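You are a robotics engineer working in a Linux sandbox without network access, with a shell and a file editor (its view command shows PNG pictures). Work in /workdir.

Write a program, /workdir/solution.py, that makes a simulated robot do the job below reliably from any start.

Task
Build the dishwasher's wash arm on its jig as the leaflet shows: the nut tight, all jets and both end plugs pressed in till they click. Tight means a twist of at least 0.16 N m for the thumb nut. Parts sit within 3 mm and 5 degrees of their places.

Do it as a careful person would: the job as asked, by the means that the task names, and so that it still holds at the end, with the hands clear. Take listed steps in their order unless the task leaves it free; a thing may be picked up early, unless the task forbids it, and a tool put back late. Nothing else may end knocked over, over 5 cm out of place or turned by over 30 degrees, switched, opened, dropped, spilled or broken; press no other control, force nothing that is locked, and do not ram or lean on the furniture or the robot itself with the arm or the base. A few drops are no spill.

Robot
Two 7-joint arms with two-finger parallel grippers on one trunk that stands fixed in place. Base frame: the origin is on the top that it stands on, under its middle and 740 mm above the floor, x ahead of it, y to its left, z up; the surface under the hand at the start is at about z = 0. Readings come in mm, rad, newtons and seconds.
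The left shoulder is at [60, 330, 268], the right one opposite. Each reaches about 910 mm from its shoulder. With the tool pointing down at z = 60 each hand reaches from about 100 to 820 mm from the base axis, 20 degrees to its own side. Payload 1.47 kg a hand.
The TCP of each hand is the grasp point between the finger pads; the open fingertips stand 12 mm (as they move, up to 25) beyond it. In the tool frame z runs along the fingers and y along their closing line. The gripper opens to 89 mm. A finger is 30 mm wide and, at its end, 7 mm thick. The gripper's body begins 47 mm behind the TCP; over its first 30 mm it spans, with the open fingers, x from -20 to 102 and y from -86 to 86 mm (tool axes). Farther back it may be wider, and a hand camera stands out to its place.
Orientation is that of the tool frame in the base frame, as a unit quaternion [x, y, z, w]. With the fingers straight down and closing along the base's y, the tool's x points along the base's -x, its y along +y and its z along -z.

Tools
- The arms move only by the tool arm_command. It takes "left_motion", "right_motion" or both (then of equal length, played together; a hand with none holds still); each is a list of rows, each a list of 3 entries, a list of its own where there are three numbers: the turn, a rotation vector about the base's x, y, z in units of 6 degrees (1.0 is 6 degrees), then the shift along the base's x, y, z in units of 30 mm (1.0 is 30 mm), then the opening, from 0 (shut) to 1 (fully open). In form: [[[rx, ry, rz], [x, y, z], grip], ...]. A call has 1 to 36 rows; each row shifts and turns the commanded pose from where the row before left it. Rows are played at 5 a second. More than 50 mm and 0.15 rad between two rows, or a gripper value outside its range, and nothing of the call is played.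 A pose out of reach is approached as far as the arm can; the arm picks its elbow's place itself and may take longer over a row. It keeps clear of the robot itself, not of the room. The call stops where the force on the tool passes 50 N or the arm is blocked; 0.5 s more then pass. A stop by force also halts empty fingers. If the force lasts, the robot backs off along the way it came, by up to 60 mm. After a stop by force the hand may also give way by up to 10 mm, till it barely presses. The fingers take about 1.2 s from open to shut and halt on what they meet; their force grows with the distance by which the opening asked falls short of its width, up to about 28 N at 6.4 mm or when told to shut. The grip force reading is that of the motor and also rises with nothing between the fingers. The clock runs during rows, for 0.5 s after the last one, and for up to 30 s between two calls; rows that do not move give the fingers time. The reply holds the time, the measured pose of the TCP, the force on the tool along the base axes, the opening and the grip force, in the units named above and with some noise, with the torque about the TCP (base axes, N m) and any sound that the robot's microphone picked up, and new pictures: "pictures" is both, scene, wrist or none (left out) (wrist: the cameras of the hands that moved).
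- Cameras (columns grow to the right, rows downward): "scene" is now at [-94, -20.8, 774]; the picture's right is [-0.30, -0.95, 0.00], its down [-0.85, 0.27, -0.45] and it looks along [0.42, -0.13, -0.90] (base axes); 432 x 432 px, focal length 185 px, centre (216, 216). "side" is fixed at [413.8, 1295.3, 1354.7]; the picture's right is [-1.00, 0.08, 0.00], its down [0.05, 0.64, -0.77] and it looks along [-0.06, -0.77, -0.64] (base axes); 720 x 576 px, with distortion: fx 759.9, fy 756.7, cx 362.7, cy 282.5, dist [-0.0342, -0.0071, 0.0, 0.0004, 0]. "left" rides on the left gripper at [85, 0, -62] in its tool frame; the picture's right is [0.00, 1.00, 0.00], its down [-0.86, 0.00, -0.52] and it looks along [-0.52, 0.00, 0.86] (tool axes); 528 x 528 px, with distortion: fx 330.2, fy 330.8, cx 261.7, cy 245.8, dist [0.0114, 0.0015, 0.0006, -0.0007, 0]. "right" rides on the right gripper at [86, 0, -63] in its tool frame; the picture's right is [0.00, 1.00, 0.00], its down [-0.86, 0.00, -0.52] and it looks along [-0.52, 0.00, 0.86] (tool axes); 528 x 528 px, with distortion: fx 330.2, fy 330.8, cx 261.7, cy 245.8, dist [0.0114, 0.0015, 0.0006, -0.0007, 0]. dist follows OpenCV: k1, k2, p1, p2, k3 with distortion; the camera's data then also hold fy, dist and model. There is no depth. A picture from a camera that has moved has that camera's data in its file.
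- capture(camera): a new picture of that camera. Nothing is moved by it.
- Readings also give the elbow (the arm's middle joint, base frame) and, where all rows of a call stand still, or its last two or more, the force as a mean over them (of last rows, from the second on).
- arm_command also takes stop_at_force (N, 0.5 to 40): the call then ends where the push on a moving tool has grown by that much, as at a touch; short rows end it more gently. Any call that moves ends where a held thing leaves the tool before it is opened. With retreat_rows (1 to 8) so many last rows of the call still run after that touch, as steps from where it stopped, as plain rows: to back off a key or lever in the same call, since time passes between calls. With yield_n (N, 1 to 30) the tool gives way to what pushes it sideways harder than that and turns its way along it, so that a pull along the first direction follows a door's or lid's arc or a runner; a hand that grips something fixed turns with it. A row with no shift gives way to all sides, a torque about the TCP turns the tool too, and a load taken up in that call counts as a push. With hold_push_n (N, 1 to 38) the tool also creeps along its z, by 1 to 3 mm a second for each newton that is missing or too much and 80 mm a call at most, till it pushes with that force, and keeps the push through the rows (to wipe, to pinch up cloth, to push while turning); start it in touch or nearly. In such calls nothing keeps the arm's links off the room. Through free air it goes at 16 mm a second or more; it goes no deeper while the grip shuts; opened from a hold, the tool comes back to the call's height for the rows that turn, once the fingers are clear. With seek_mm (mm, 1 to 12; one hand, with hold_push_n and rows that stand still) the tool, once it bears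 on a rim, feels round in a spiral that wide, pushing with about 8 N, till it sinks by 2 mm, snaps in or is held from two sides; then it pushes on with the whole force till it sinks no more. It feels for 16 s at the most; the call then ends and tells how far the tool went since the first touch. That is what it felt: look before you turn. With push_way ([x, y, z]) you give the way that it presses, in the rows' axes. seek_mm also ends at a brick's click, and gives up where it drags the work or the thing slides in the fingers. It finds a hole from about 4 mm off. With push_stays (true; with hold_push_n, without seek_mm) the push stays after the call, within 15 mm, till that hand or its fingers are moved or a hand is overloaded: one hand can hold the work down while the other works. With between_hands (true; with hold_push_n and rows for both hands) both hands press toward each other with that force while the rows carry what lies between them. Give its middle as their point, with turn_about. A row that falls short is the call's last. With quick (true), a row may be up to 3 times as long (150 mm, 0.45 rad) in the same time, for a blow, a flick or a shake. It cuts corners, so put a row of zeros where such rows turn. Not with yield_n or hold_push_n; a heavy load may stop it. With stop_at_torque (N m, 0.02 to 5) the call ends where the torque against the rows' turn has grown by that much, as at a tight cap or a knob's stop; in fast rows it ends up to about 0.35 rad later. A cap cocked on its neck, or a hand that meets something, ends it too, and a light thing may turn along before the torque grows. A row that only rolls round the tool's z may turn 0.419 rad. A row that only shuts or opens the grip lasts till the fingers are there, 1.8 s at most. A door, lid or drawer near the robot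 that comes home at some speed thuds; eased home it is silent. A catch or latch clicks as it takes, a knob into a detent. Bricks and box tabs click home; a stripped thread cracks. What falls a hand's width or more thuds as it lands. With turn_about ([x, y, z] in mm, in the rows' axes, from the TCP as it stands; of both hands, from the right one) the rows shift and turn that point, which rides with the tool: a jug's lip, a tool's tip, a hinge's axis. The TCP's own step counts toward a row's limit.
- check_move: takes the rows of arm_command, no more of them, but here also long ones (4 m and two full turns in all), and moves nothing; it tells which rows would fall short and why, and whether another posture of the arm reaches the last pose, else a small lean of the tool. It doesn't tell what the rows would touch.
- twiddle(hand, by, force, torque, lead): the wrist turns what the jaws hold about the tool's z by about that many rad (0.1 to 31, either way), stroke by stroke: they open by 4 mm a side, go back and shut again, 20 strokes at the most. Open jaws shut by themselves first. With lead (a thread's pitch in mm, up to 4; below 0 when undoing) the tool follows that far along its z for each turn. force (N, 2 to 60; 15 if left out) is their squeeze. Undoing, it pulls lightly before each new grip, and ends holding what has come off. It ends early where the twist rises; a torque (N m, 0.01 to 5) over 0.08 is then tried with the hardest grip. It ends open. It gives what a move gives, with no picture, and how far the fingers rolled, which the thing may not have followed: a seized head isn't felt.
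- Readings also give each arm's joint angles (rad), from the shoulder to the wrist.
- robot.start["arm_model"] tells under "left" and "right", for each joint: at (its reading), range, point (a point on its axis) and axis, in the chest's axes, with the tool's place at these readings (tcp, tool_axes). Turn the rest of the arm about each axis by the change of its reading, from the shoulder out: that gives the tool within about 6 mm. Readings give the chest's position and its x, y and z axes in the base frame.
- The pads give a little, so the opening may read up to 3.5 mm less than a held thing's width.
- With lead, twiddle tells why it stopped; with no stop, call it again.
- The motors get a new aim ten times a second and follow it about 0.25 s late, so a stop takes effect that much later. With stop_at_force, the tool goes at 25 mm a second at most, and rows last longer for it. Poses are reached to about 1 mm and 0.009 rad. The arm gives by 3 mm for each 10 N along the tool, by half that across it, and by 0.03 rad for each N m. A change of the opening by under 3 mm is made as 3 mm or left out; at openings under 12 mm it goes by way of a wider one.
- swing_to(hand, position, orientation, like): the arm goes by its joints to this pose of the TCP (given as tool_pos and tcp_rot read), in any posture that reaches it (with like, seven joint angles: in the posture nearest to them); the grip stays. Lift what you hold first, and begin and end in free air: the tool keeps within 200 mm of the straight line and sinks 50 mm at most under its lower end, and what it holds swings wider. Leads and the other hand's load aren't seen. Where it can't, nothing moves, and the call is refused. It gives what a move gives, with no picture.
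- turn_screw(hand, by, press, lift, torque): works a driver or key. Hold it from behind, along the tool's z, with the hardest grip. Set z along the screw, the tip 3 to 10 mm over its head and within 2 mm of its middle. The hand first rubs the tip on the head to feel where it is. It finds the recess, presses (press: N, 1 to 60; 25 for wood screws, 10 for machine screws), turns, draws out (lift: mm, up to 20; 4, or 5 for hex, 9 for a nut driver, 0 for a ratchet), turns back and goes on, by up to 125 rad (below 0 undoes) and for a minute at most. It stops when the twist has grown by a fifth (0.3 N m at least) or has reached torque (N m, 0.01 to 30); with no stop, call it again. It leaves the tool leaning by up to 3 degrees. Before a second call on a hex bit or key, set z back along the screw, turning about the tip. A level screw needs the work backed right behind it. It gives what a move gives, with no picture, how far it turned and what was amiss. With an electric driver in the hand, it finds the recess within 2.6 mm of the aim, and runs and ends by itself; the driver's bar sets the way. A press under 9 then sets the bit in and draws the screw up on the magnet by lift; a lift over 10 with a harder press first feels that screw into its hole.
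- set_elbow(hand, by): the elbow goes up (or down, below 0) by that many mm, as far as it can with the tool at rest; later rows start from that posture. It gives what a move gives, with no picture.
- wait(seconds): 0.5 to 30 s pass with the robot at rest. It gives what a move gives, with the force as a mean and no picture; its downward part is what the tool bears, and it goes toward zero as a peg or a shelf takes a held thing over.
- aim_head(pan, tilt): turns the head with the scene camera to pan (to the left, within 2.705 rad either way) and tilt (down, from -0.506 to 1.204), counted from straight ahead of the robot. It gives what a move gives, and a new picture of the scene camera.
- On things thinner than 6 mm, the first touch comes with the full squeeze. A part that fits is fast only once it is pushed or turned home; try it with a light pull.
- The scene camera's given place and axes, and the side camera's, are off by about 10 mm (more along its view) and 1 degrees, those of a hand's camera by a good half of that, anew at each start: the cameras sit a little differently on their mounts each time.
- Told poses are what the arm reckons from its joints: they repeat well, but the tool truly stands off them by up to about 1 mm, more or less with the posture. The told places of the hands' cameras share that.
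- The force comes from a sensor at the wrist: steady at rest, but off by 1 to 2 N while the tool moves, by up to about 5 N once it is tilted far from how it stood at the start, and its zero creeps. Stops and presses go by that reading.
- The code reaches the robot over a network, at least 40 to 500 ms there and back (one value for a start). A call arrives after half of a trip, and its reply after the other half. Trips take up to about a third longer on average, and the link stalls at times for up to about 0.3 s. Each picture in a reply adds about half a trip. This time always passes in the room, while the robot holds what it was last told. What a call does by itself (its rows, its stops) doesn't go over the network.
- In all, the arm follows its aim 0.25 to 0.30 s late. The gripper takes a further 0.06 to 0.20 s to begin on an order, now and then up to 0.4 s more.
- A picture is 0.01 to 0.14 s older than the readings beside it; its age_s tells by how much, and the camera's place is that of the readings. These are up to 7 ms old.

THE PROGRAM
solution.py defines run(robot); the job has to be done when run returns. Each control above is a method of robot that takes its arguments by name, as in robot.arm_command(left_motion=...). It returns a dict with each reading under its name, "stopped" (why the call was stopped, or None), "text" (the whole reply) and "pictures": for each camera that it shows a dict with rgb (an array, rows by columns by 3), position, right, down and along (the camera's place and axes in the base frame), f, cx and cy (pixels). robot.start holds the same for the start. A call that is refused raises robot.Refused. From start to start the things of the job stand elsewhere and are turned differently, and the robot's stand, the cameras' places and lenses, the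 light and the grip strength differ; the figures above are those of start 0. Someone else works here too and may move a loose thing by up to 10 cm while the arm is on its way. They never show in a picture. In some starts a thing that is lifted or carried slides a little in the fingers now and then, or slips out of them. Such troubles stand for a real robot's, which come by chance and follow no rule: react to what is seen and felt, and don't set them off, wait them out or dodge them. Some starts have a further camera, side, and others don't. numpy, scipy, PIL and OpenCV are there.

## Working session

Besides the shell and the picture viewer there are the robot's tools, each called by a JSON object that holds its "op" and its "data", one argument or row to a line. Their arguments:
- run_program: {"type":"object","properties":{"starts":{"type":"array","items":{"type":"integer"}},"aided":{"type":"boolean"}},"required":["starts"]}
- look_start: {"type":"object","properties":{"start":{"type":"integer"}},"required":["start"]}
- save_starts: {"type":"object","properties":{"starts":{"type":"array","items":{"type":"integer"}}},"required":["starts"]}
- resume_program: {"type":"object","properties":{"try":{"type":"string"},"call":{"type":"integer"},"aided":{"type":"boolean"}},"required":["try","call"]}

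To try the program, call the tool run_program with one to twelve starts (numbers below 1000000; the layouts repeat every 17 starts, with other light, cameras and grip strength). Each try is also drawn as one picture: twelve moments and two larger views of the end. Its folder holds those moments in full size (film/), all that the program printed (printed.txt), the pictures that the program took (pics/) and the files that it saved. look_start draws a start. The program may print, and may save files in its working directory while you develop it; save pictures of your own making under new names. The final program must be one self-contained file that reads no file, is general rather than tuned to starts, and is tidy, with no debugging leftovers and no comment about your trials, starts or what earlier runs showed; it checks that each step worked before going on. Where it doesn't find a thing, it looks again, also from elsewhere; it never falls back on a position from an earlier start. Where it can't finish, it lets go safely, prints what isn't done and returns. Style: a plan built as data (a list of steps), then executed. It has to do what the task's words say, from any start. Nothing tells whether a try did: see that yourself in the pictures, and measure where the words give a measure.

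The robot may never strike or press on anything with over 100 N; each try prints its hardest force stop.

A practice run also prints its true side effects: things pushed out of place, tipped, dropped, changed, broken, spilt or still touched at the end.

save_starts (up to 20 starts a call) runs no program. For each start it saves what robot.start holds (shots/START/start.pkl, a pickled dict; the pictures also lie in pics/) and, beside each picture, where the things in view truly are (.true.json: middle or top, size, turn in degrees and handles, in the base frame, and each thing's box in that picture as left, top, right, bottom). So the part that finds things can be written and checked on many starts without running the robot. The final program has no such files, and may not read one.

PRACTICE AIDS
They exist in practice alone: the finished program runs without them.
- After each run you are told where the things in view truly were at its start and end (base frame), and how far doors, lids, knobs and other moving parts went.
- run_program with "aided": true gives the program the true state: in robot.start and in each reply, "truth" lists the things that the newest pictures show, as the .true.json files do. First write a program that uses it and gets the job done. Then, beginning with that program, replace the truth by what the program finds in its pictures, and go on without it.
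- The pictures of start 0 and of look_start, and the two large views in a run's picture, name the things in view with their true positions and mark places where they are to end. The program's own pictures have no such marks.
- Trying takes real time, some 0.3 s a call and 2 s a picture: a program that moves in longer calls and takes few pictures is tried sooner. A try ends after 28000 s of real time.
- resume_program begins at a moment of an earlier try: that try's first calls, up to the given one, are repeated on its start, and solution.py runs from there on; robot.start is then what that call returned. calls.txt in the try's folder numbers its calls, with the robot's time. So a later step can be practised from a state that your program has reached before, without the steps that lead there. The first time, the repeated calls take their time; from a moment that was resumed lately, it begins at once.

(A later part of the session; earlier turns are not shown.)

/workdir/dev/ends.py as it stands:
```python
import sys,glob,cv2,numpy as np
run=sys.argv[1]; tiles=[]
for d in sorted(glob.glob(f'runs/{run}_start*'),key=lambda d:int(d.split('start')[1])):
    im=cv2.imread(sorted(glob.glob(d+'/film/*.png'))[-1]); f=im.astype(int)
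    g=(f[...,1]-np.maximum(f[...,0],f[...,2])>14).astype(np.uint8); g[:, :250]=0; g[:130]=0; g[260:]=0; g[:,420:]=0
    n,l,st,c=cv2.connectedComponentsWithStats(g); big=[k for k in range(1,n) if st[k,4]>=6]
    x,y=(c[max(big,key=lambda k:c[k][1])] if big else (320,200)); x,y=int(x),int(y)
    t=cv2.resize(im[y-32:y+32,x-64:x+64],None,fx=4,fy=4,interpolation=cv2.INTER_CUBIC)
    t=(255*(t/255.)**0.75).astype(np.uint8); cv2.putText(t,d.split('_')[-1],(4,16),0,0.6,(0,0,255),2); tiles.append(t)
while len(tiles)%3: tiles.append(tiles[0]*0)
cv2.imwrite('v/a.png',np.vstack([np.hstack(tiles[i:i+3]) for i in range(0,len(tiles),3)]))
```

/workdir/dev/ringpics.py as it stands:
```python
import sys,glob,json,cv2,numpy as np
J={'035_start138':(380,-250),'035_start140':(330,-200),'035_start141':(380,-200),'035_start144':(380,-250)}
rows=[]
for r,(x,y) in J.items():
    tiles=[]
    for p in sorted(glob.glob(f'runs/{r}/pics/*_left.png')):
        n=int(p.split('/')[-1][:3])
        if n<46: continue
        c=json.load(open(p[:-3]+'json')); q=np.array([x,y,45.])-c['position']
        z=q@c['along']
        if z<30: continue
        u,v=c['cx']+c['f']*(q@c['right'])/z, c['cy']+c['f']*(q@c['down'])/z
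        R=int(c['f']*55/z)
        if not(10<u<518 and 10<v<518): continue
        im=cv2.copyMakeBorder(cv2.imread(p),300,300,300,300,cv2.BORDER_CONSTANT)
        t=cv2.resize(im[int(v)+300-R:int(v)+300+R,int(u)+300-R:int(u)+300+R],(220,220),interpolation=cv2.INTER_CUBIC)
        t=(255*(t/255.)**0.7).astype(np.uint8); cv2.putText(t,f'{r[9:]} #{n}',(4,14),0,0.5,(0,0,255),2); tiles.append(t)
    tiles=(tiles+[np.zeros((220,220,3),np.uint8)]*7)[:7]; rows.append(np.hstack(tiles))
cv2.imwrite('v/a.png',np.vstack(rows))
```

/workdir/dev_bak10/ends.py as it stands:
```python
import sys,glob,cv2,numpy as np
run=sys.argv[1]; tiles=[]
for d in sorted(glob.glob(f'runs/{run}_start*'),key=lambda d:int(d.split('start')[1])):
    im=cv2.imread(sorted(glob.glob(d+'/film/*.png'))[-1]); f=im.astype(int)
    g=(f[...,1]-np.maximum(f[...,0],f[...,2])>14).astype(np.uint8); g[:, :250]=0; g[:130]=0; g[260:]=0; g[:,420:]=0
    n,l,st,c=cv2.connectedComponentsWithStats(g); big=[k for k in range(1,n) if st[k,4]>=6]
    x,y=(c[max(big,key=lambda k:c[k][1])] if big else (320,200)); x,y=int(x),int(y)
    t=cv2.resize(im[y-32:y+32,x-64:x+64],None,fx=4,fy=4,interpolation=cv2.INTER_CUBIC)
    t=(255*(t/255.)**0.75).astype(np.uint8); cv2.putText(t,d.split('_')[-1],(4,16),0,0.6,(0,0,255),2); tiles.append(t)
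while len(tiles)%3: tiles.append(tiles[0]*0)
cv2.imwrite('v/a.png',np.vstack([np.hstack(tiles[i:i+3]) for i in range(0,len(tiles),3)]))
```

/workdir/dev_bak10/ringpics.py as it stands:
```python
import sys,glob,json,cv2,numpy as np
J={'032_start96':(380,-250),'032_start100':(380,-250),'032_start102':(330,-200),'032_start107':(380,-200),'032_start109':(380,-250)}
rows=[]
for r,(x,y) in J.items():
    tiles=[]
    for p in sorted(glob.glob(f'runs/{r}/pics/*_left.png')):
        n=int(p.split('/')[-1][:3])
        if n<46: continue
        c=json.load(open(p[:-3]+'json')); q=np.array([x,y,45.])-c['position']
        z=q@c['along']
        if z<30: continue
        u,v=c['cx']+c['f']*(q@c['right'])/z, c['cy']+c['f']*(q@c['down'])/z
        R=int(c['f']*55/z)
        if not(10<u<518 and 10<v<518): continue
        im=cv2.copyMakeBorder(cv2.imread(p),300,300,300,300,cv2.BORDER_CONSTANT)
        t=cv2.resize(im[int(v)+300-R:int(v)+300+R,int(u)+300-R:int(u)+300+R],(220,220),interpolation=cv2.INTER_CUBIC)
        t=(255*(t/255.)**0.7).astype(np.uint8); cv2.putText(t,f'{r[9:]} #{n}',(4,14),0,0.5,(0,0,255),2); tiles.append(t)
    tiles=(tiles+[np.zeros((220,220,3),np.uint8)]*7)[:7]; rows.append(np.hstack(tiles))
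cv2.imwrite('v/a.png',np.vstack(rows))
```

{"op": "run_program", "data": {
  "starts": [146,147,148,149,150,151,152,153,154,155,156,157]
}}

```text
start 146: the program ran to its end; ended at 925 s after 463 calls; force stops 0; side effects: none; picture: runs/037_start146/film.png
truly, at the start (base frame, mm): wash arm middle [213.0, -230.0, 12.0], turned -93.0 degrees; bearing ring middle [170.0, 29.0, 5.0], turned -56.0 degrees; bearing ring middle [277.0, 16.0, 5.0], turned -149.0 degrees; blue jet middle [249.0, -468.0, 19.0], turned -90.0 degrees; blue jet middle [293.0, -512.0, 19.0], turned -90.0 degrees; blue jet middle [337.0, -468.0, 19.0], turned -90.0 degrees; blue jet middle [337.0, -512.0, 19.0], turned -90.0 degrees; blue jet middle [381.0, -468.0, 19.0], turned -90.0 degrees; blue jet middle [249.0, -512.0, 19.0], turned -90.0 degrees; orange jet middle [293.0, -468.0, 19.0], turned -90.0 degrees; orange jet middle [381.0, -512.0, 19.0], turned -90.0 degrees; end plug middle [426.0, 75.0, 10.0], turned -100.0 degrees; end plug middle [493.0, 64.0, 10.0], turned -92.0 degrees; thumb nut middle [233.0, 81.0, 9.0], turned 56.0 degrees; wash arm leaflet middle [539.0, -221.0, 133.0], turned -90.0 degrees
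truly, at the end (base frame, mm): wash arm middle [330.0, -199.0, 51.0], turned -90.0 degrees; bearing ring middle [330.0, -199.0, 68.0], turned -55.0 degrees; bearing ring middle [330.0, -200.0, 35.0], turned -150.0 degrees; blue jet middle [330.0, -157.0, 66.0], turned 0.0 degrees; blue jet middle [331.0, -276.0, 66.0], turned -89.0 degrees; blue jet middle [329.0, -87.0, 66.0], turned -179.0 degrees; blue jet middle [330.0, -241.0, 66.0], turned -29.0 degrees; blue jet middle [329.0, -122.0, 66.0], turned -89.0 degrees; blue jet middle [331.0, -311.0, 66.0], turned -90.0 degrees; orange jet middle [329.0, -47.0, 66.0], turned -90.0 degrees; orange jet middle [331.0, -351.0, 66.0], turned -90.0 degrees; end plug middle [329.0, -5.0, 51.0], turned -180.0 degrees; end plug middle [331.0, -395.0, 51.0], turned 0.0 degrees; thumb nut middle [330.0, -200.0, 82.0], turned 84.0 degrees; pan support middle [345.0, 300.0, 31.0], turned -70.0 degrees; spill ring middle [345.0, 459.0, 9.0], turned -90.0 degrees
thumb nut: the fingers missed the thumb nut
The wash arm is built.

start 147: the program ran to its end; ended at 857 s after 456 calls; force stops 0; side effects: none; picture: runs/037_start147/film.png
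truly, at the start (base frame, mm): wash arm middle [213.0, -233.0, 12.0], turned 101.0 degrees; bearing ring middle [294.0, 113.0, 5.0], turned -178.0 degrees; bearing ring middle [426.0, -50.0, 5.0], turned -24.0 degrees; blue jet middle [299.0, -518.0, 19.0], turned -90.0 degrees; blue jet middle [343.0, -562.0, 19.0], turned -90.0 degrees; blue jet middle [387.0, -518.0, 19.0], turned -90.0 degrees; blue jet middle [387.0, -562.0, 19.0], turned -90.0 degrees; blue jet middle [431.0, -518.0, 19.0], turned -90.0 degrees; blue jet middle [299.0, -562.0, 19.0], turned -90.0 degrees; orange jet middle [343.0, -518.0, 19.0], turned -90.0 degrees; orange jet middle [431.0, -562.0, 19.0], turned -90.0 degrees; end plug middle [315.0, -55.0, 10.0], turned -126.0 degrees; end plug middle [456.0, 116.0, 10.0], turned -89.0 degrees; thumb nut middle [465.0, -123.0, 9.0], turned 168.0 degrees; wash arm leaflet middle [607.0, -223.0, 133.0], turned -90.0 degrees; pan support middle [395.0, 250.0, 31.0], turned -70.0 degrees
truly, at the end (base frame, mm): wash arm middle [380.0, -249.0, 51.0], turned 90.0 degrees; bearing ring middle [380.0, -250.0, 68.0], turned -178.0 degrees; bearing ring middle [380.0, -250.0, 35.0], turned -24.0 degrees; blue jet middle [380.0, -207.0, 66.0], turned -1.0 degrees; blue jet middle [380.0, -326.0, 66.0], turned -90.0 degrees; blue jet middle [381.0, -137.0, 66.0], turned 180.0 degrees; blue jet middle [380.0, -291.0, 66.0], turned 80.0 degrees; blue jet middle [380.0, -172.0, 66.0], turned -91.0 degrees; blue jet middle [379.0, -361.0, 66.0], turned -90.0 degrees; orange jet middle [381.0, -97.0, 66.0], turned -91.0 degrees; orange jet middle [379.0, -401.0, 66.0], turned -90.0 degrees; end plug middle [381.0, -55.0, 51.0], turned 179.0 degrees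; end plug middle [379.0, -444.0, 51.0], turned 0.0 degrees; thumb nut middle [380.0, -250.0, 82.0], turned -133.0 degrees; spill ring middle [395.0, 409.0, 9.0], turned -90.0 degrees; pan support middle [395.0, 250.0, 31.0], turned -70.0 degrees
blue jet at -42 mm: the blue jet slipped out
The wash arm is built.

start 148: the program ran to its end; ended at 803 s after 395 calls; force stops 0; side effects: none; picture: runs/037_start148/film.png
truly, at the start (base frame, mm): wash arm middle [246.0, -266.0, 12.0], turned 101.0 degrees; bearing ring middle [73.0, -106.0, 5.0], turned 88.0 degrees; bearing ring middle [436.0, 1.0, 5.0], turned 66.0 degrees; blue jet middle [299.0, -518.0, 19.0], turned -90.0 degrees; blue jet middle [343.0, -562.0, 19.0], turned -90.0 degrees; blue jet middle [387.0, -518.0, 19.0], turned -90.0 degrees; blue jet middle [387.0, -562.0, 19.0], turned -90.0 degrees; blue jet middle [431.0, -518.0, 19.0], turned -90.0 degrees; blue jet middle [299.0, -562.0, 19.0], turned -90.0 degrees; orange jet middle [343.0, -518.0, 19.0], turned -90.0 degrees; orange jet middle [431.0, -562.0, 19.0], turned -90.0 degrees; end plug middle [363.0, -42.0, 10.0], turned -123.0 degrees; end plug middle [460.0, 86.0, 10.0], turned -86.0 degrees; thumb nut middle [451.0, -122.0, 9.0], turned -125.0 degrees; wash arm leaflet middle [604.0, -248.0, 133.0], turned -86.0 degrees; pan support middle [395.0, 250.0, 31.0], turned -70.0 degrees
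truly, at the end (base frame, mm): wash arm middle [380.0, -249.0, 51.0], turned 90.0 degrees; bearing ring middle [380.0, -250.0, 68.0], turned 88.0 degrees; blue jet middle [379.0, -326.0, 66.0], turned -112.0 degrees; blue jet middle [379.0, -291.0, 66.0], turned -31.0 degrees; blue jet middle [379.0, -361.0, 66.0], turned -90.0 degrees; orange jet middle [380.0, -97.0, 66.0], turned -91.0 degrees; orange jet middle [379.0, -401.0, 66.0], turned -91.0 degrees; end plug middle [381.0, -55.0, 51.0], turned 179.0 degrees; end plug middle [379.0, -444.0, 51.0], turned 0.0 degrees; thumb nut middle [380.0, -250.0, 82.0], turned -47.0 degrees; spill ring middle [395.0, 409.0, 9.0], turned -90.0 degrees; pan support middle [395.0, 250.0, 31.0], turned -70.0 degrees; large burner cap middle [228.0, 430.0, 8.0], turned -90.0 degrees; small burner head middle [228.0, 340.0, 13.0], turned 75.0 degrees; wash arm leaflet middle [604.0, -248.0, 133.0], turned -86.0 degrees
The wash arm is built.

start 149: the program ran to its end; ended at 791 s after 471 calls; force stops 0; side effects: none; picture: runs/037_start149/film.png
truly, at the start (base frame, mm): wash arm middle [230.0, -235.0, 12.0], turned -95.0 degrees; bearing ring middle [115.0, -83.0, 5.0], turned -78.0 degrees; bearing ring middle [484.0, 146.0, 5.0], turned 172.0 degrees; blue jet middle [249.0, -468.0, 19.0], turned -90.0 degrees; blue jet middle [293.0, -512.0, 19.0], turned -90.0 degrees; blue jet middle [337.0, -468.0, 19.0], turned -90.0 degrees; blue jet middle [337.0, -512.0, 19.0], turned -90.0 degrees; blue jet middle [381.0, -468.0, 19.0], turned -90.0 degrees; blue jet middle [249.0, -512.0, 19.0], turned -90.0 degrees; orange jet middle [293.0, -468.0, 19.0], turned -90.0 degrees; orange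 jet middle [381.0, -512.0, 19.0], turned -90.0 degrees; end plug middle [499.0, -30.0, 10.0], turned -104.0 degrees; end plug middle [444.0, 32.0, 10.0], turned -98.0 degrees; thumb nut middle [292.0, 54.0, 9.0], turned 67.0 degrees; wash arm leaflet middle [567.0, -296.0, 133.0], turned -92.0 degrees
truly, at the end (base frame, mm): wash arm middle [330.0, -199.0, 51.0], turned -90.0 degrees; bearing ring middle [330.0, -200.0, 68.0], turned 172.0 degrees; blue jet middle [330.0, -276.0, 66.0], turned -90.0 degrees; blue jet middle [330.0, -241.0, 66.0], turned -29.0 degrees; blue jet middle [330.0, -311.0, 66.0], turned -90.0 degrees; orange jet middle [330.0, -47.0, 66.0], turned -90.0 degrees; orange jet middle [330.0, -351.0, 66.0], turned -90.0 degrees; end plug middle [330.0, -5.0, 51.0], turned 180.0 degrees; end plug middle [330.0, -394.0, 51.0], turned 0.0 degrees; thumb nut middle [330.0, -200.0, 82.0], turned 70.0 degrees; wash arm leaflet middle [567.0, -296.0, 133.0], turned -92.0 degrees; pan support middle [345.0, 300.0, 31.0], turned -70.0 degrees; spill ring middle [345.0, 459.0, 9.0], turned -90.0 degrees; small burner head middle [178.0, 390.0, 13.0], turned 75.0 degrees; large burner cap middle [178.0, 480.0, 8.0], turned -90.0 degrees
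The wash arm is built.

start 150: the program ran to its end; ended at 798 s after 427 calls; force stops 0; side effects: none; picture: runs/037_start150/film.png
truly, at the start (base frame, mm): wash arm middle [229.0, -254.0, 12.0], turned -91.0 degrees; bearing ring middle [366.0, -13.0, 5.0], turned -20.0 degrees; bearing ring middle [338.0, -65.0, 5.0], turned 87.0 degrees; blue jet middle [299.0, -518.0, 19.0], turned -90.0 degrees; blue jet middle [343.0, -562.0, 19.0], turned -90.0 degrees; blue jet middle [387.0, -518.0, 19.0], turned -90.0 degrees; blue jet middle [387.0, -562.0, 19.0], turned -90.0 degrees; blue jet middle [431.0, -518.0, 19.0], turned -90.0 degrees; blue jet middle [299.0, -562.0, 19.0], turned -90.0 degrees; orange jet middle [343.0, -518.0, 19.0], turned -90.0 degrees; orange jet middle [431.0, -562.0, 19.0], turned -90.0 degrees; end plug middle [447.0, 14.0, 10.0], turned -120.0 degrees; end plug middle [451.0, 114.0, 10.0], turned -32.0 degrees; thumb nut middle [459.0, -69.0, 9.0], turned 44.0 degrees; wash arm leaflet middle [625.0, -209.0, 133.0], turned -91.0 degrees; pan support middle [395.0, 250.0, 31.0], turned -70.0 degrees
truly, at the end (base frame, mm): wash arm middle [380.0, -250.0, 51.0], turned -90.0 degrees; bearing ring middle [380.0, -250.0, 35.0], turned -20.0 degrees; bearing ring middle [380.0, -250.0, 68.0], turned 126.0 degrees; blue jet middle [380.0, -208.0, 66.0], turned 0.0 degrees; blue jet middle [380.0, -327.0, 66.0], turned -89.0 degrees; blue jet middle [380.0, -292.0, 66.0], turned -30.0 degrees; blue jet middle [381.0, -362.0, 66.0], turned -90.0 degrees; orange jet middle [379.0, -98.0, 66.0], turned -89.0 degrees; orange jet middle [381.0, -402.0, 66.0], turned -91.0 degrees; end plug middle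 [379.0, -55.0, 51.0], turned -180.0 degrees; end plug middle [381.0, -444.0, 51.0], turned 0.0 degrees; thumb nut middle [380.0, -250.0, 82.0], turned 96.0 degrees; spill ring middle [395.0, 409.0, 9.0], turned -90.0 degrees; pan support middle [395.0, 250.0, 31.0], turned -70.0 degrees; large burner cap middle [228.0, 430.0, 8.0], turned -90.0 degrees; small burner head middle [228.0, 340.0, 13.0], turned 75.0 degrees
clear the way for the wash arm: the fingers missed the bearing ring
The wash arm is built.

start 151: the program ran to its end; ended at 808 s after 419 calls; force stops 0; side effects: none; picture: runs/037_start151/film.png
truly, at the start (base frame, mm): wash arm middle [293.0, -286.0, 12.0], turned -91.0 degrees; bearing ring middle [278.0, 25.0, 5.0], turned 158.0 degrees; bearing ring middle [183.0, -164.0, 5.0], turned 33.0 degrees; blue jet middle [299.0, -518.0, 19.0], turned -90.0 degrees; blue jet middle [343.0, -562.0, 19.0], turned -90.0 degrees; blue jet middle [387.0, -518.0, 19.0], turned -90.0 degrees; blue jet middle [387.0, -562.0, 19.0], turned -90.0 degrees; blue jet middle [431.0, -518.0, 19.0], turned -90.0 degrees; blue jet middle [299.0, -562.0, 19.0], turned -90.0 degrees; orange jet middle [343.0, -518.0, 19.0], turned -90.0 degrees; orange jet middle [431.0, -562.0, 19.0], turned -90.0 degrees; end plug middle [381.0, -75.0, 10.0], turned -94.0 degrees; end plug middle [481.0, 66.0, 10.0], turned -64.0 degrees; thumb nut middle [284.0, 118.0, 9.0], turned -151.0 degrees; wash arm leaflet middle [604.0, -187.0, 133.0], turned -91.0 degrees; pan support middle [395.0, 250.0, 31.0], turned -70.0 degrees
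truly, at the end (base frame, mm): wash arm middle [380.0, -249.0, 51.0], turned -90.0 degrees; bearing ring middle [380.0, -250.0, 68.0], turned 159.0 degrees; bearing ring middle [380.0, -250.0, 35.0], turned 33.0 degrees; blue jet middle [380.0, -207.0, 66.0], turned 0.0 degrees; blue jet middle [380.0, -326.0, 66.0], turned -90.0 degrees; blue jet middle [380.0, -137.0, 66.0], turned -180.0 degrees; blue jet middle [380.0, -291.0, 66.0], turned -30.0 degrees; blue jet middle [380.0, -172.0, 66.0], turned -90.0 degrees; blue jet middle [380.0, -361.0, 66.0], turned -89.0 degrees; orange jet middle [380.0, -97.0, 66.0], turned -90.0 degrees; orange jet middle [380.0, -401.0, 66.0], turned -90.0 degrees; end plug middle [379.0, -55.0, 51.0], turned -180.0 degrees; end plug middle [380.0, -444.0, 51.0], turned 0.0 degrees; thumb nut middle [380.0, -250.0, 82.0], turned -142.0 degrees; spill ring middle [395.0, 409.0, 9.0], turned -90.0 degrees; pan support middle [395.0, 250.0, 31.0], turned -70.0 degrees
The wash arm is built.

start 152: the program ran to its end; ended at 940 s after 484 calls; force stops 0; side effects: none; picture: runs/037_start152/film.png
truly, at the start (base frame, mm): wash arm middle [197.0, -238.0, 12.0], turned -86.0 degrees; bearing ring middle [186.0, 4.0, 5.0], turned 135.0 degrees; bearing ring middle [470.0, 119.0, 5.0], turned -171.0 degrees; blue jet middle [249.0, -468.0, 19.0], turned -90.0 degrees; blue jet middle [293.0, -512.0, 19.0], turned -90.0 degrees; blue jet middle [337.0, -468.0, 19.0], turned -90.0 degrees; blue jet middle [337.0, -512.0, 19.0], turned -90.0 degrees; blue jet middle [381.0, -468.0, 19.0], turned -90.0 degrees; blue jet middle [249.0, -512.0, 19.0], turned -90.0 degrees; orange jet middle [293.0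, -468.0, 19.0], turned -90.0 degrees; orange jet middle [381.0, -512.0, 19.0], turned -90.0 degrees; end plug middle [423.0, 63.0, 10.0], turned -116.0 degrees; end plug middle [399.0, 126.0, 10.0], turned -40.0 degrees; thumb nut middle [238.0, 109.0, 9.0], turned 130.0 degrees; wash arm leaflet middle [533.0, -208.0, 133.0], turned -84.0 degrees
truly, at the end (base frame, mm): wash arm middle [330.0, -199.0, 51.0], turned -90.0 degrees; bearing ring middle [330.0, -200.0, 35.0], turned 135.0 degrees; bearing ring middle [330.0, -199.0, 68.0], turned -158.0 degrees; blue jet middle [330.0, -157.0, 66.0], turned 1.0 degrees; blue jet middle [330.0, -276.0, 66.0], turned -89.0 degrees; blue jet middle [330.0, -87.0, 66.0], turned 180.0 degrees; blue jet middle [330.0, -241.0, 66.0], turned -29.0 degrees; blue jet middle [330.0, -122.0, 66.0], turned -90.0 degrees; blue jet middle [331.0, -311.0, 66.0], turned -90.0 degrees; orange jet middle [330.0, -47.0, 66.0], turned -89.0 degrees; orange jet middle [331.0, -351.0, 66.0], turned -90.0 degrees; end plug middle [330.0, -5.0, 51.0], turned 180.0 degrees; end plug middle [331.0, -394.0, 51.0], turned 0.0 degrees; thumb nut middle [330.0, -200.0, 82.0], turned 133.0 degrees; pan support middle [345.0, 300.0, 31.0], turned -70.0 degrees; spill ring middle [345.0, 459.0, 9.0], turned -90.0 degrees
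The wash arm is built.

start 153: the program ran to its end; ended at 706 s after 419 calls; force stops 0; side effects: none; picture: runs/037_start153/film.png
truly, at the start (base frame, mm): wash arm middle [241.0, -221.0, 12.0], turned -88.0 degrees; bearing ring middle [242.0, 63.0, 5.0], turned 36.0 degrees; bearing ring middle [147.0, 42.0, 5.0], turned -150.0 degrees; blue jet middle [249.0, -468.0, 19.0], turned -90.0 degrees; blue jet middle [293.0, -512.0, 19.0], turned -90.0 degrees; blue jet middle [337.0, -468.0, 19.0], turned -90.0 degrees; blue jet middle [337.0, -512.0, 19.0], turned -90.0 degrees; blue jet middle [381.0, -468.0, 19.0], turned -90.0 degrees; blue jet middle [249.0, -512.0, 19.0], turned -90.0 degrees; orange jet middle [293.0, -468.0, 19.0], turned -90.0 degrees; orange jet middle [381.0, -512.0, 19.0], turned -90.0 degrees; end plug middle [447.0, 33.0, 10.0], turned -94.0 degrees; end plug middle [495.0, 150.0, 10.0], turned -85.0 degrees; thumb nut middle [434.0, -157.0, 9.0], turned -172.0 degrees; wash arm leaflet middle [582.0, -138.0, 133.0], turned -90.0 degrees
truly, at the end (base frame, mm): wash arm middle [330.0, -199.0, 51.0], turned -90.0 degrees; bearing ring middle [330.0, -200.0, 68.0], turned 151.0 degrees; blue jet middle [330.0, -157.0, 66.0], turned 0.0 degrees; blue jet middle [330.0, -276.0, 66.0], turned -89.0 degrees; blue jet middle [330.0, -241.0, 66.0], turned -30.0 degrees; blue jet middle [330.0, -122.0, 66.0], turned -90.0 degrees; blue jet middle [330.0, -311.0, 66.0], turned -90.0 degrees; orange jet middle [330.0, -351.0, 66.0], turned -90.0 degrees; end plug middle [330.0, -394.0, 51.0], turned 0.0 degrees; thumb nut middle [330.0, -200.0, 82.0], turned 139.0 degrees; pan support middle [345.0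, 300.0, 31.0], turned -70.0 degrees; spill ring middle [345.0, 459.0, 9.0], turned -90.0 degrees; small burner head middle [178.0, 390.0, 13.0], turned 75.0 degrees; large burner cap middle [178.0, 480.0, 8.0], turned -90.0 degrees
The wash arm is built.

start 154: the program ran to its end; ended at 766 s after 435 calls; force stops 0; side effects: none; picture: runs/037_start154/film.png
truly, at the start (base frame, mm): wash arm middle [214.0, -205.0, 12.0], turned -74.0 degrees; bearing ring middle [288.0, 26.0, 5.0], turned -147.0 degrees; blue jet middle [299.0, -468.0, 19.0], turned -90.0 degrees; blue jet middle [343.0, -512.0, 19.0], turned -90.0 degrees; blue jet middle [387.0, -468.0, 19.0], turned -90.0 degrees; blue jet middle [387.0, -512.0, 19.0], turned -90.0 degrees; blue jet middle [431.0, -468.0, 19.0], turned -90.0 degrees; blue jet middle [299.0, -512.0, 19.0], turned -90.0 degrees; orange jet middle [343.0, -468.0, 19.0], turned -90.0 degrees; orange jet middle [431.0, -512.0, 19.0], turned -90.0 degrees; end plug middle [439.0, 21.0, 10.0], turned -114.0 degrees; end plug middle [470.0, 100.0, 10.0], turned -95.0 degrees; thumb nut middle [463.0, -62.0, 9.0], turned 79.0 degrees; wash arm leaflet middle [614.0, -91.0, 133.0], turned -87.0 degrees
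truly, at the end (base frame, mm): wash arm middle [380.0, -199.0, 51.0], turned -90.0 degrees; bearing ring middle [380.0, -200.0, 35.0], turned -147.0 degrees; bearing ring middle [380.0, -199.0, 68.0], turned 132.0 degrees; blue jet middle [380.0, -157.0, 66.0], turned -180.0 degrees; blue jet middle [381.0, -276.0, 66.0], turned -90.0 degrees; blue jet middle [380.0, -87.0, 66.0], turned -157.0 degrees; blue jet middle [380.0, -241.0, 66.0], turned -30.0 degrees; blue jet middle [380.0, -122.0, 66.0], turned -90.0 degrees; blue jet middle [381.0, -311.0, 66.0], turned -90.0 degrees; orange jet middle [380.0, -47.0, 66.0], turned -90.0 degrees; orange jet middle [381.0, -351.0, 66.0], turned -89.0 degrees; end plug middle [380.0, -5.0, 51.0], turned -180.0 degrees; end plug middle [381.0, -395.0, 51.0], turned 0.0 degrees; thumb nut middle [380.0, -200.0, 82.0], turned 141.0 degrees; pan support middle [395.0, 300.0, 31.0], turned -70.0 degrees; spill ring middle [395.0, 459.0, 9.0], turned -90.0 degrees
The wash arm is built.

start 155: the program ran to its end; ended at 727 s after 410 calls; force stops 0; side effects: none; picture: runs/037_start155/film.png
truly, at the start (base frame, mm): wash arm middle [206.0, -242.0, 12.0], turned 85.0 degrees; bearing ring middle [394.0, 52.0, 5.0], turned 98.0 degrees; bearing ring middle [214.0, 38.0, 5.0], turned -173.0 degrees; blue jet middle [299.0, -518.0, 19.0], turned -90.0 degrees; blue jet middle [343.0, -562.0, 19.0], turned -90.0 degrees; blue jet middle [387.0, -518.0, 19.0], turned -90.0 degrees; blue jet middle [387.0, -562.0, 19.0], turned -90.0 degrees; blue jet middle [431.0, -518.0, 19.0], turned -90.0 degrees; blue jet middle [299.0, -562.0, 19.0], turned -90.0 degrees; orange jet middle [343.0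, -518.0, 19.0], turned -90.0 degrees; orange jet middle [431.0, -562.0, 19.0], turned -90.0 degrees; end plug middle [535.0, -31.0, 10.0], turned -146.0 degrees; end plug middle [445.0, 15.0, 10.0], turned -99.0 degrees; thumb nut middle [292.0, -71.0, 9.0], turned -148.0 degrees
truly, at the end (base frame, mm): wash arm middle [380.0, -249.0, 51.0], turned 90.0 degrees; bearing ring middle [380.0, -250.0, 35.0], turned 92.0 degrees; bearing ring middle [380.0, -249.0, 68.0], turned -170.0 degrees; blue jet middle [380.0, -326.0, 66.0], turned -89.0 degrees; blue jet middle [380.0, -291.0, 66.0], turned -8.0 degrees; blue jet middle [380.0, -361.0, 66.0], turned -90.0 degrees; orange jet middle [381.0, -401.0, 66.0], turned -90.0 degrees; end plug middle [380.0, -55.0, 51.0], turned 180.0 degrees; end plug middle [381.0, -444.0, 50.0], turned -1.0 degrees; thumb nut middle [380.0, -250.0, 82.0], turned -177.0 degrees; wash arm leaflet middle [586.0, -311.0, 133.0], turned -92.0 degrees; spill ring middle [395.0, 409.0, 9.0], turned -90.0 degrees; pan support middle [395.0, 250.0, 31.0], turned -70.0 degrees; large burner cap middle [228.0, 430.0, 8.0], turned -90.0 degrees; small burner head middle [228.0, 340.0, 13.0], turned 75.0 degrees
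The wash arm is built.

start 156: the program ran to its end; ended at 743 s after 430 calls; force stops 0; side effects: none; picture: runs/037_start156/film.png
truly, at the start (base frame, mm): wash arm middle [185.0, -208.0, 12.0], turned -92.0 degrees; bearing ring middle [384.0, -34.0, 5.0], turned -64.0 degrees; bearing ring middle [195.0, 75.0, 5.0], turned -50.0 degrees; blue jet middle [249.0, -468.0, 19.0], turned -90.0 degrees; blue jet middle [293.0, -512.0, 19.0], turned -90.0 degrees; blue jet middle [337.0, -468.0, 19.0], turned -90.0 degrees; blue jet middle [337.0, -512.0, 19.0], turned -90.0 degrees; blue jet middle [381.0, -468.0, 19.0], turned -90.0 degrees; blue jet middle [249.0, -512.0, 19.0], turned -90.0 degrees; orange jet middle [293.0, -468.0, 19.0], turned -90.0 degrees; orange jet middle [381.0, -512.0, 19.0], turned -90.0 degrees; end plug middle [273.0, -52.0, 10.0], turned -88.0 degrees; end plug middle [346.0, 171.0, 10.0], turned -48.0 degrees; thumb nut middle [481.0, 129.0, 9.0], turned -20.0 degrees; wash arm leaflet middle [545.0, -186.0, 133.0], turned -87.0 degrees
truly, at the end (base frame, mm): wash arm middle [330.0, -199.0, 51.0], turned -90.0 degrees; bearing ring middle [330.0, -200.0, 35.0], turned -18.0 degrees; bearing ring middle [330.0, -200.0, 68.0], turned -51.0 degrees; blue jet middle [330.0, -157.0, 66.0], turned 0.0 degrees; blue jet middle [330.0, -276.0, 66.0], turned -90.0 degrees; blue jet middle [330.0, -87.0, 66.0], turned 180.0 degrees; blue jet middle [330.0, -241.0, 66.0], turned -29.0 degrees; blue jet middle [330.0, -122.0, 66.0], turned -91.0 degrees; blue jet middle [330.0, -311.0, 66.0], turned -90.0 degrees; orange jet middle [330.0, -47.0, 66.0], turned -90.0 degrees; orange jet middle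 [329.0, -351.0, 66.0], turned -90.0 degrees; end plug middle [330.0, -5.0, 51.0], turned 179.0 degrees; end plug middle [329.0, -394.0, 51.0], turned 0.0 degrees; thumb nut middle [330.0, -200.0, 82.0], turned -3.0 degrees; pan support middle [345.0, 300.0, 31.0], turned -70.0 degrees; spill ring middle [345.0, 459.0, 9.0], turned -90.0 degrees
The wash arm is built.

start 157: the program ran to its end; ended at 815 s after 459 calls; force stops 0; side effects: none; picture: runs/037_start157/film.png
truly, at the start (base frame, mm): wash arm middle [227.0, -214.0, 12.0], turned -93.0 degrees; bearing ring middle [132.0, -15.0, 5.0], turned 121.0 degrees; bearing ring middle [325.0, 42.0, 5.0], turned 10.0 degrees; blue jet middle [249.0, -468.0, 19.0], turned -90.0 degrees; blue jet middle [293.0, -512.0, 19.0], turned -90.0 degrees; blue jet middle [337.0, -468.0, 19.0], turned -90.0 degrees; blue jet middle [337.0, -512.0, 19.0], turned -90.0 degrees; blue jet middle [381.0, -468.0, 19.0], turned -90.0 degrees; blue jet middle [249.0, -512.0, 19.0], turned -90.0 degrees; orange jet middle [293.0, -468.0, 19.0], turned -90.0 degrees; orange jet middle [381.0, -512.0, 19.0], turned -90.0 degrees; end plug middle [473.0, 90.0, 10.0], turned -85.0 degrees; end plug middle [402.0, 176.0, 10.0], turned -103.0 degrees; thumb nut middle [425.0, -139.0, 9.0], turned -126.0 degrees; wash arm leaflet middle [571.0, -198.0, 133.0], turned -92.0 degrees; pan support middle [345.0, 300.0, 31.0], turned -70.0 degrees
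truly, at the end (base frame, mm): wash arm middle [330.0, -200.0, 51.0], turned -90.0 degrees; bearing ring middle [330.0, -200.0, 68.0], turned -180.0 degrees; blue jet middle [330.0, -158.0, 66.0], turned 1.0 degrees; blue jet middle [330.0, -277.0, 66.0], turned -89.0 degrees; blue jet middle [330.0, -242.0, 66.0], turned -30.0 degrees; blue jet middle [331.0, -312.0, 66.0], turned -89.0 degrees; orange jet middle [331.0, -352.0, 66.0], turned -90.0 degrees; end plug middle [329.0, -5.0, 51.0], turned -180.0 degrees; end plug middle [331.0, -394.0, 51.0], turned 1.0 degrees; thumb nut middle [330.0, -200.0, 82.0], turned -47.0 degrees; pan support middle [345.0, 300.0, 31.0], turned -70.0 degrees; spill ring middle [345.0, 459.0, 9.0], turned -90.0 degrees; small burner head middle [178.0, 390.0, 13.0], turned 75.0 degrees; large burner cap middle [178.0, 480.0, 8.0], turned -90.0 degrees; wash arm leaflet middle [571.0, -198.0, 133.0], turned -92.0 degrees
lower ring: the fingers missed the bearing ring
The wash arm is built.
```

```bash
cd /workdir && md5sum solution.py final_v4.py && python3 dev/ends.py 037 && cp v/a.png v/c.png && sed -i "s/^J=.*/J={'037_start148':(380,-250),'037_start149':(330,-200),'037_start153':(330,-200),'037_start157':(330,-200)}/" dev/ringpics.py && python3 dev/ringpics.py
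```

```text
815da67184752ab985ab470c1082a706  solution.py
815da67184752ab985ab470c1082a706  final_v4.py
```

View /workdir/v/c.png

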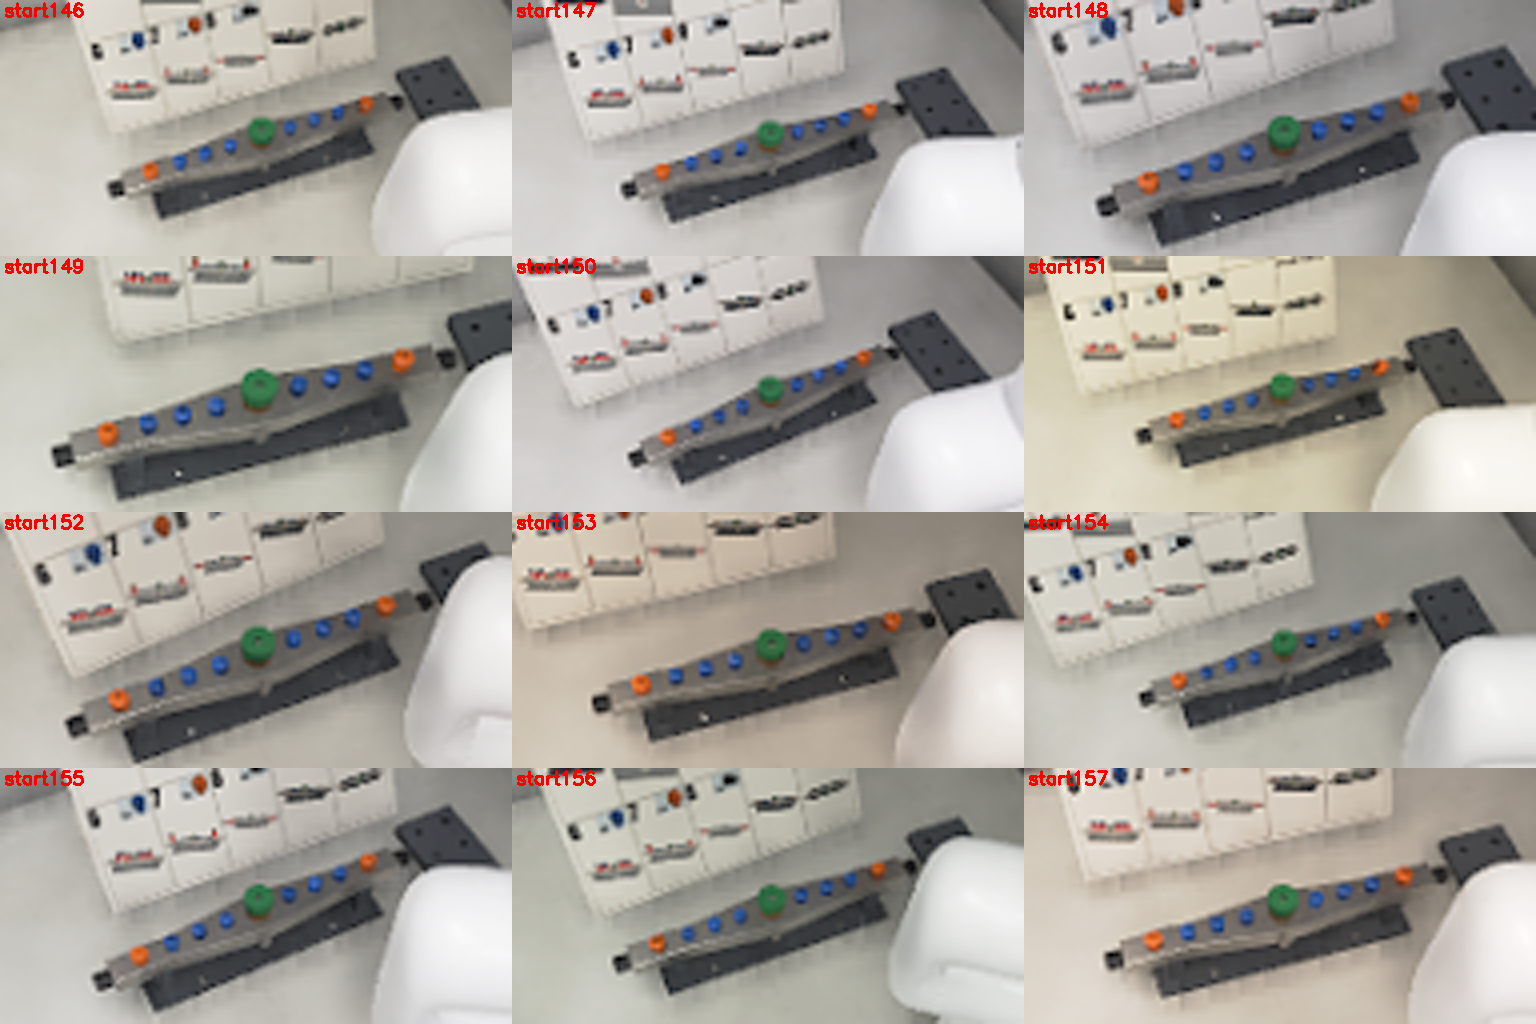

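View /workdir/v/a.png

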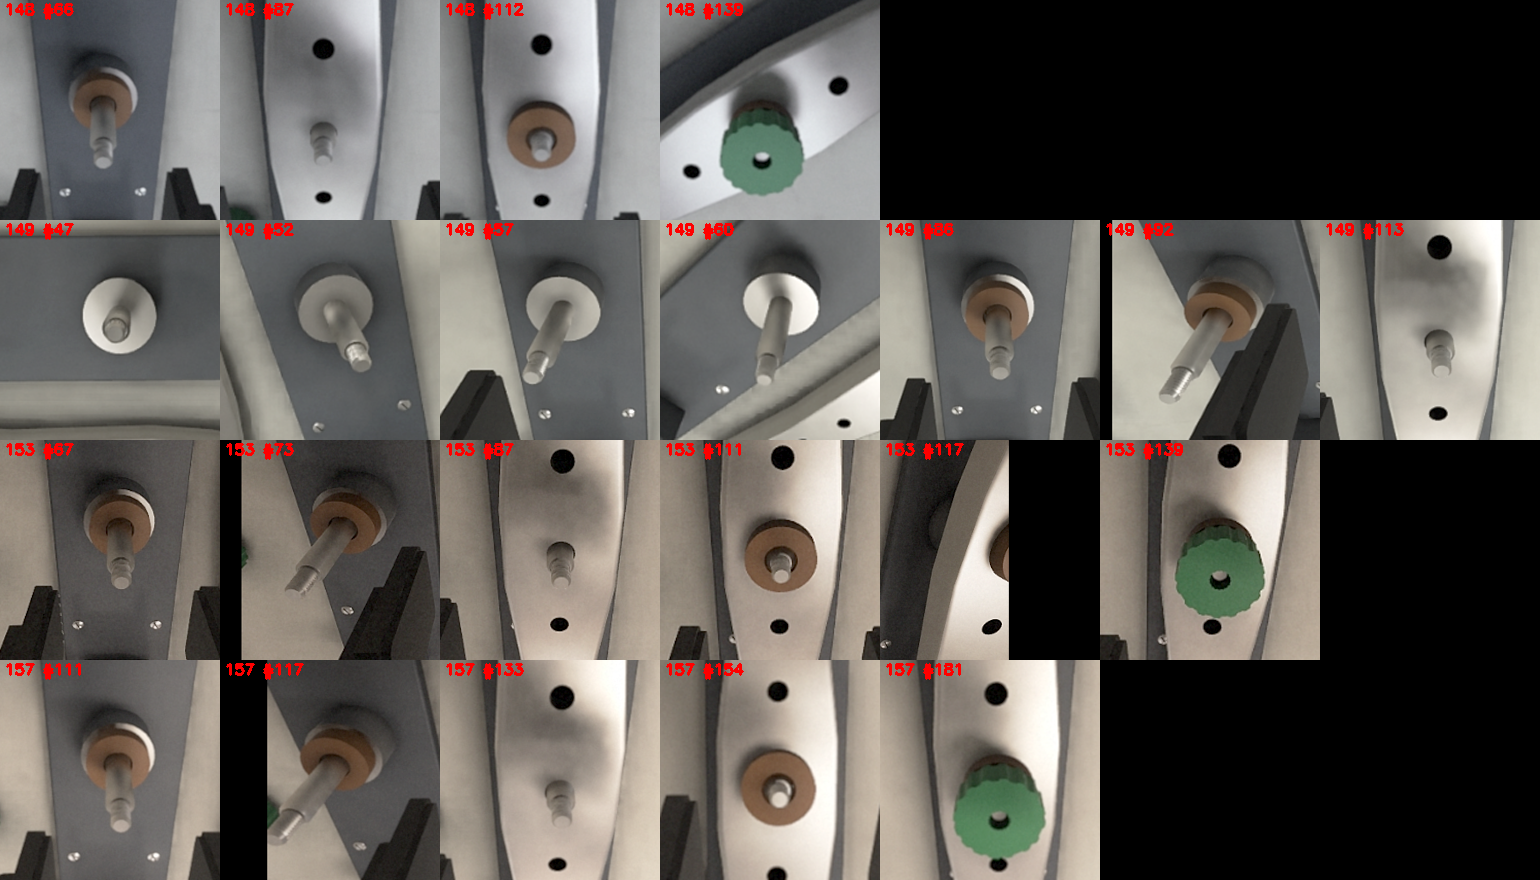

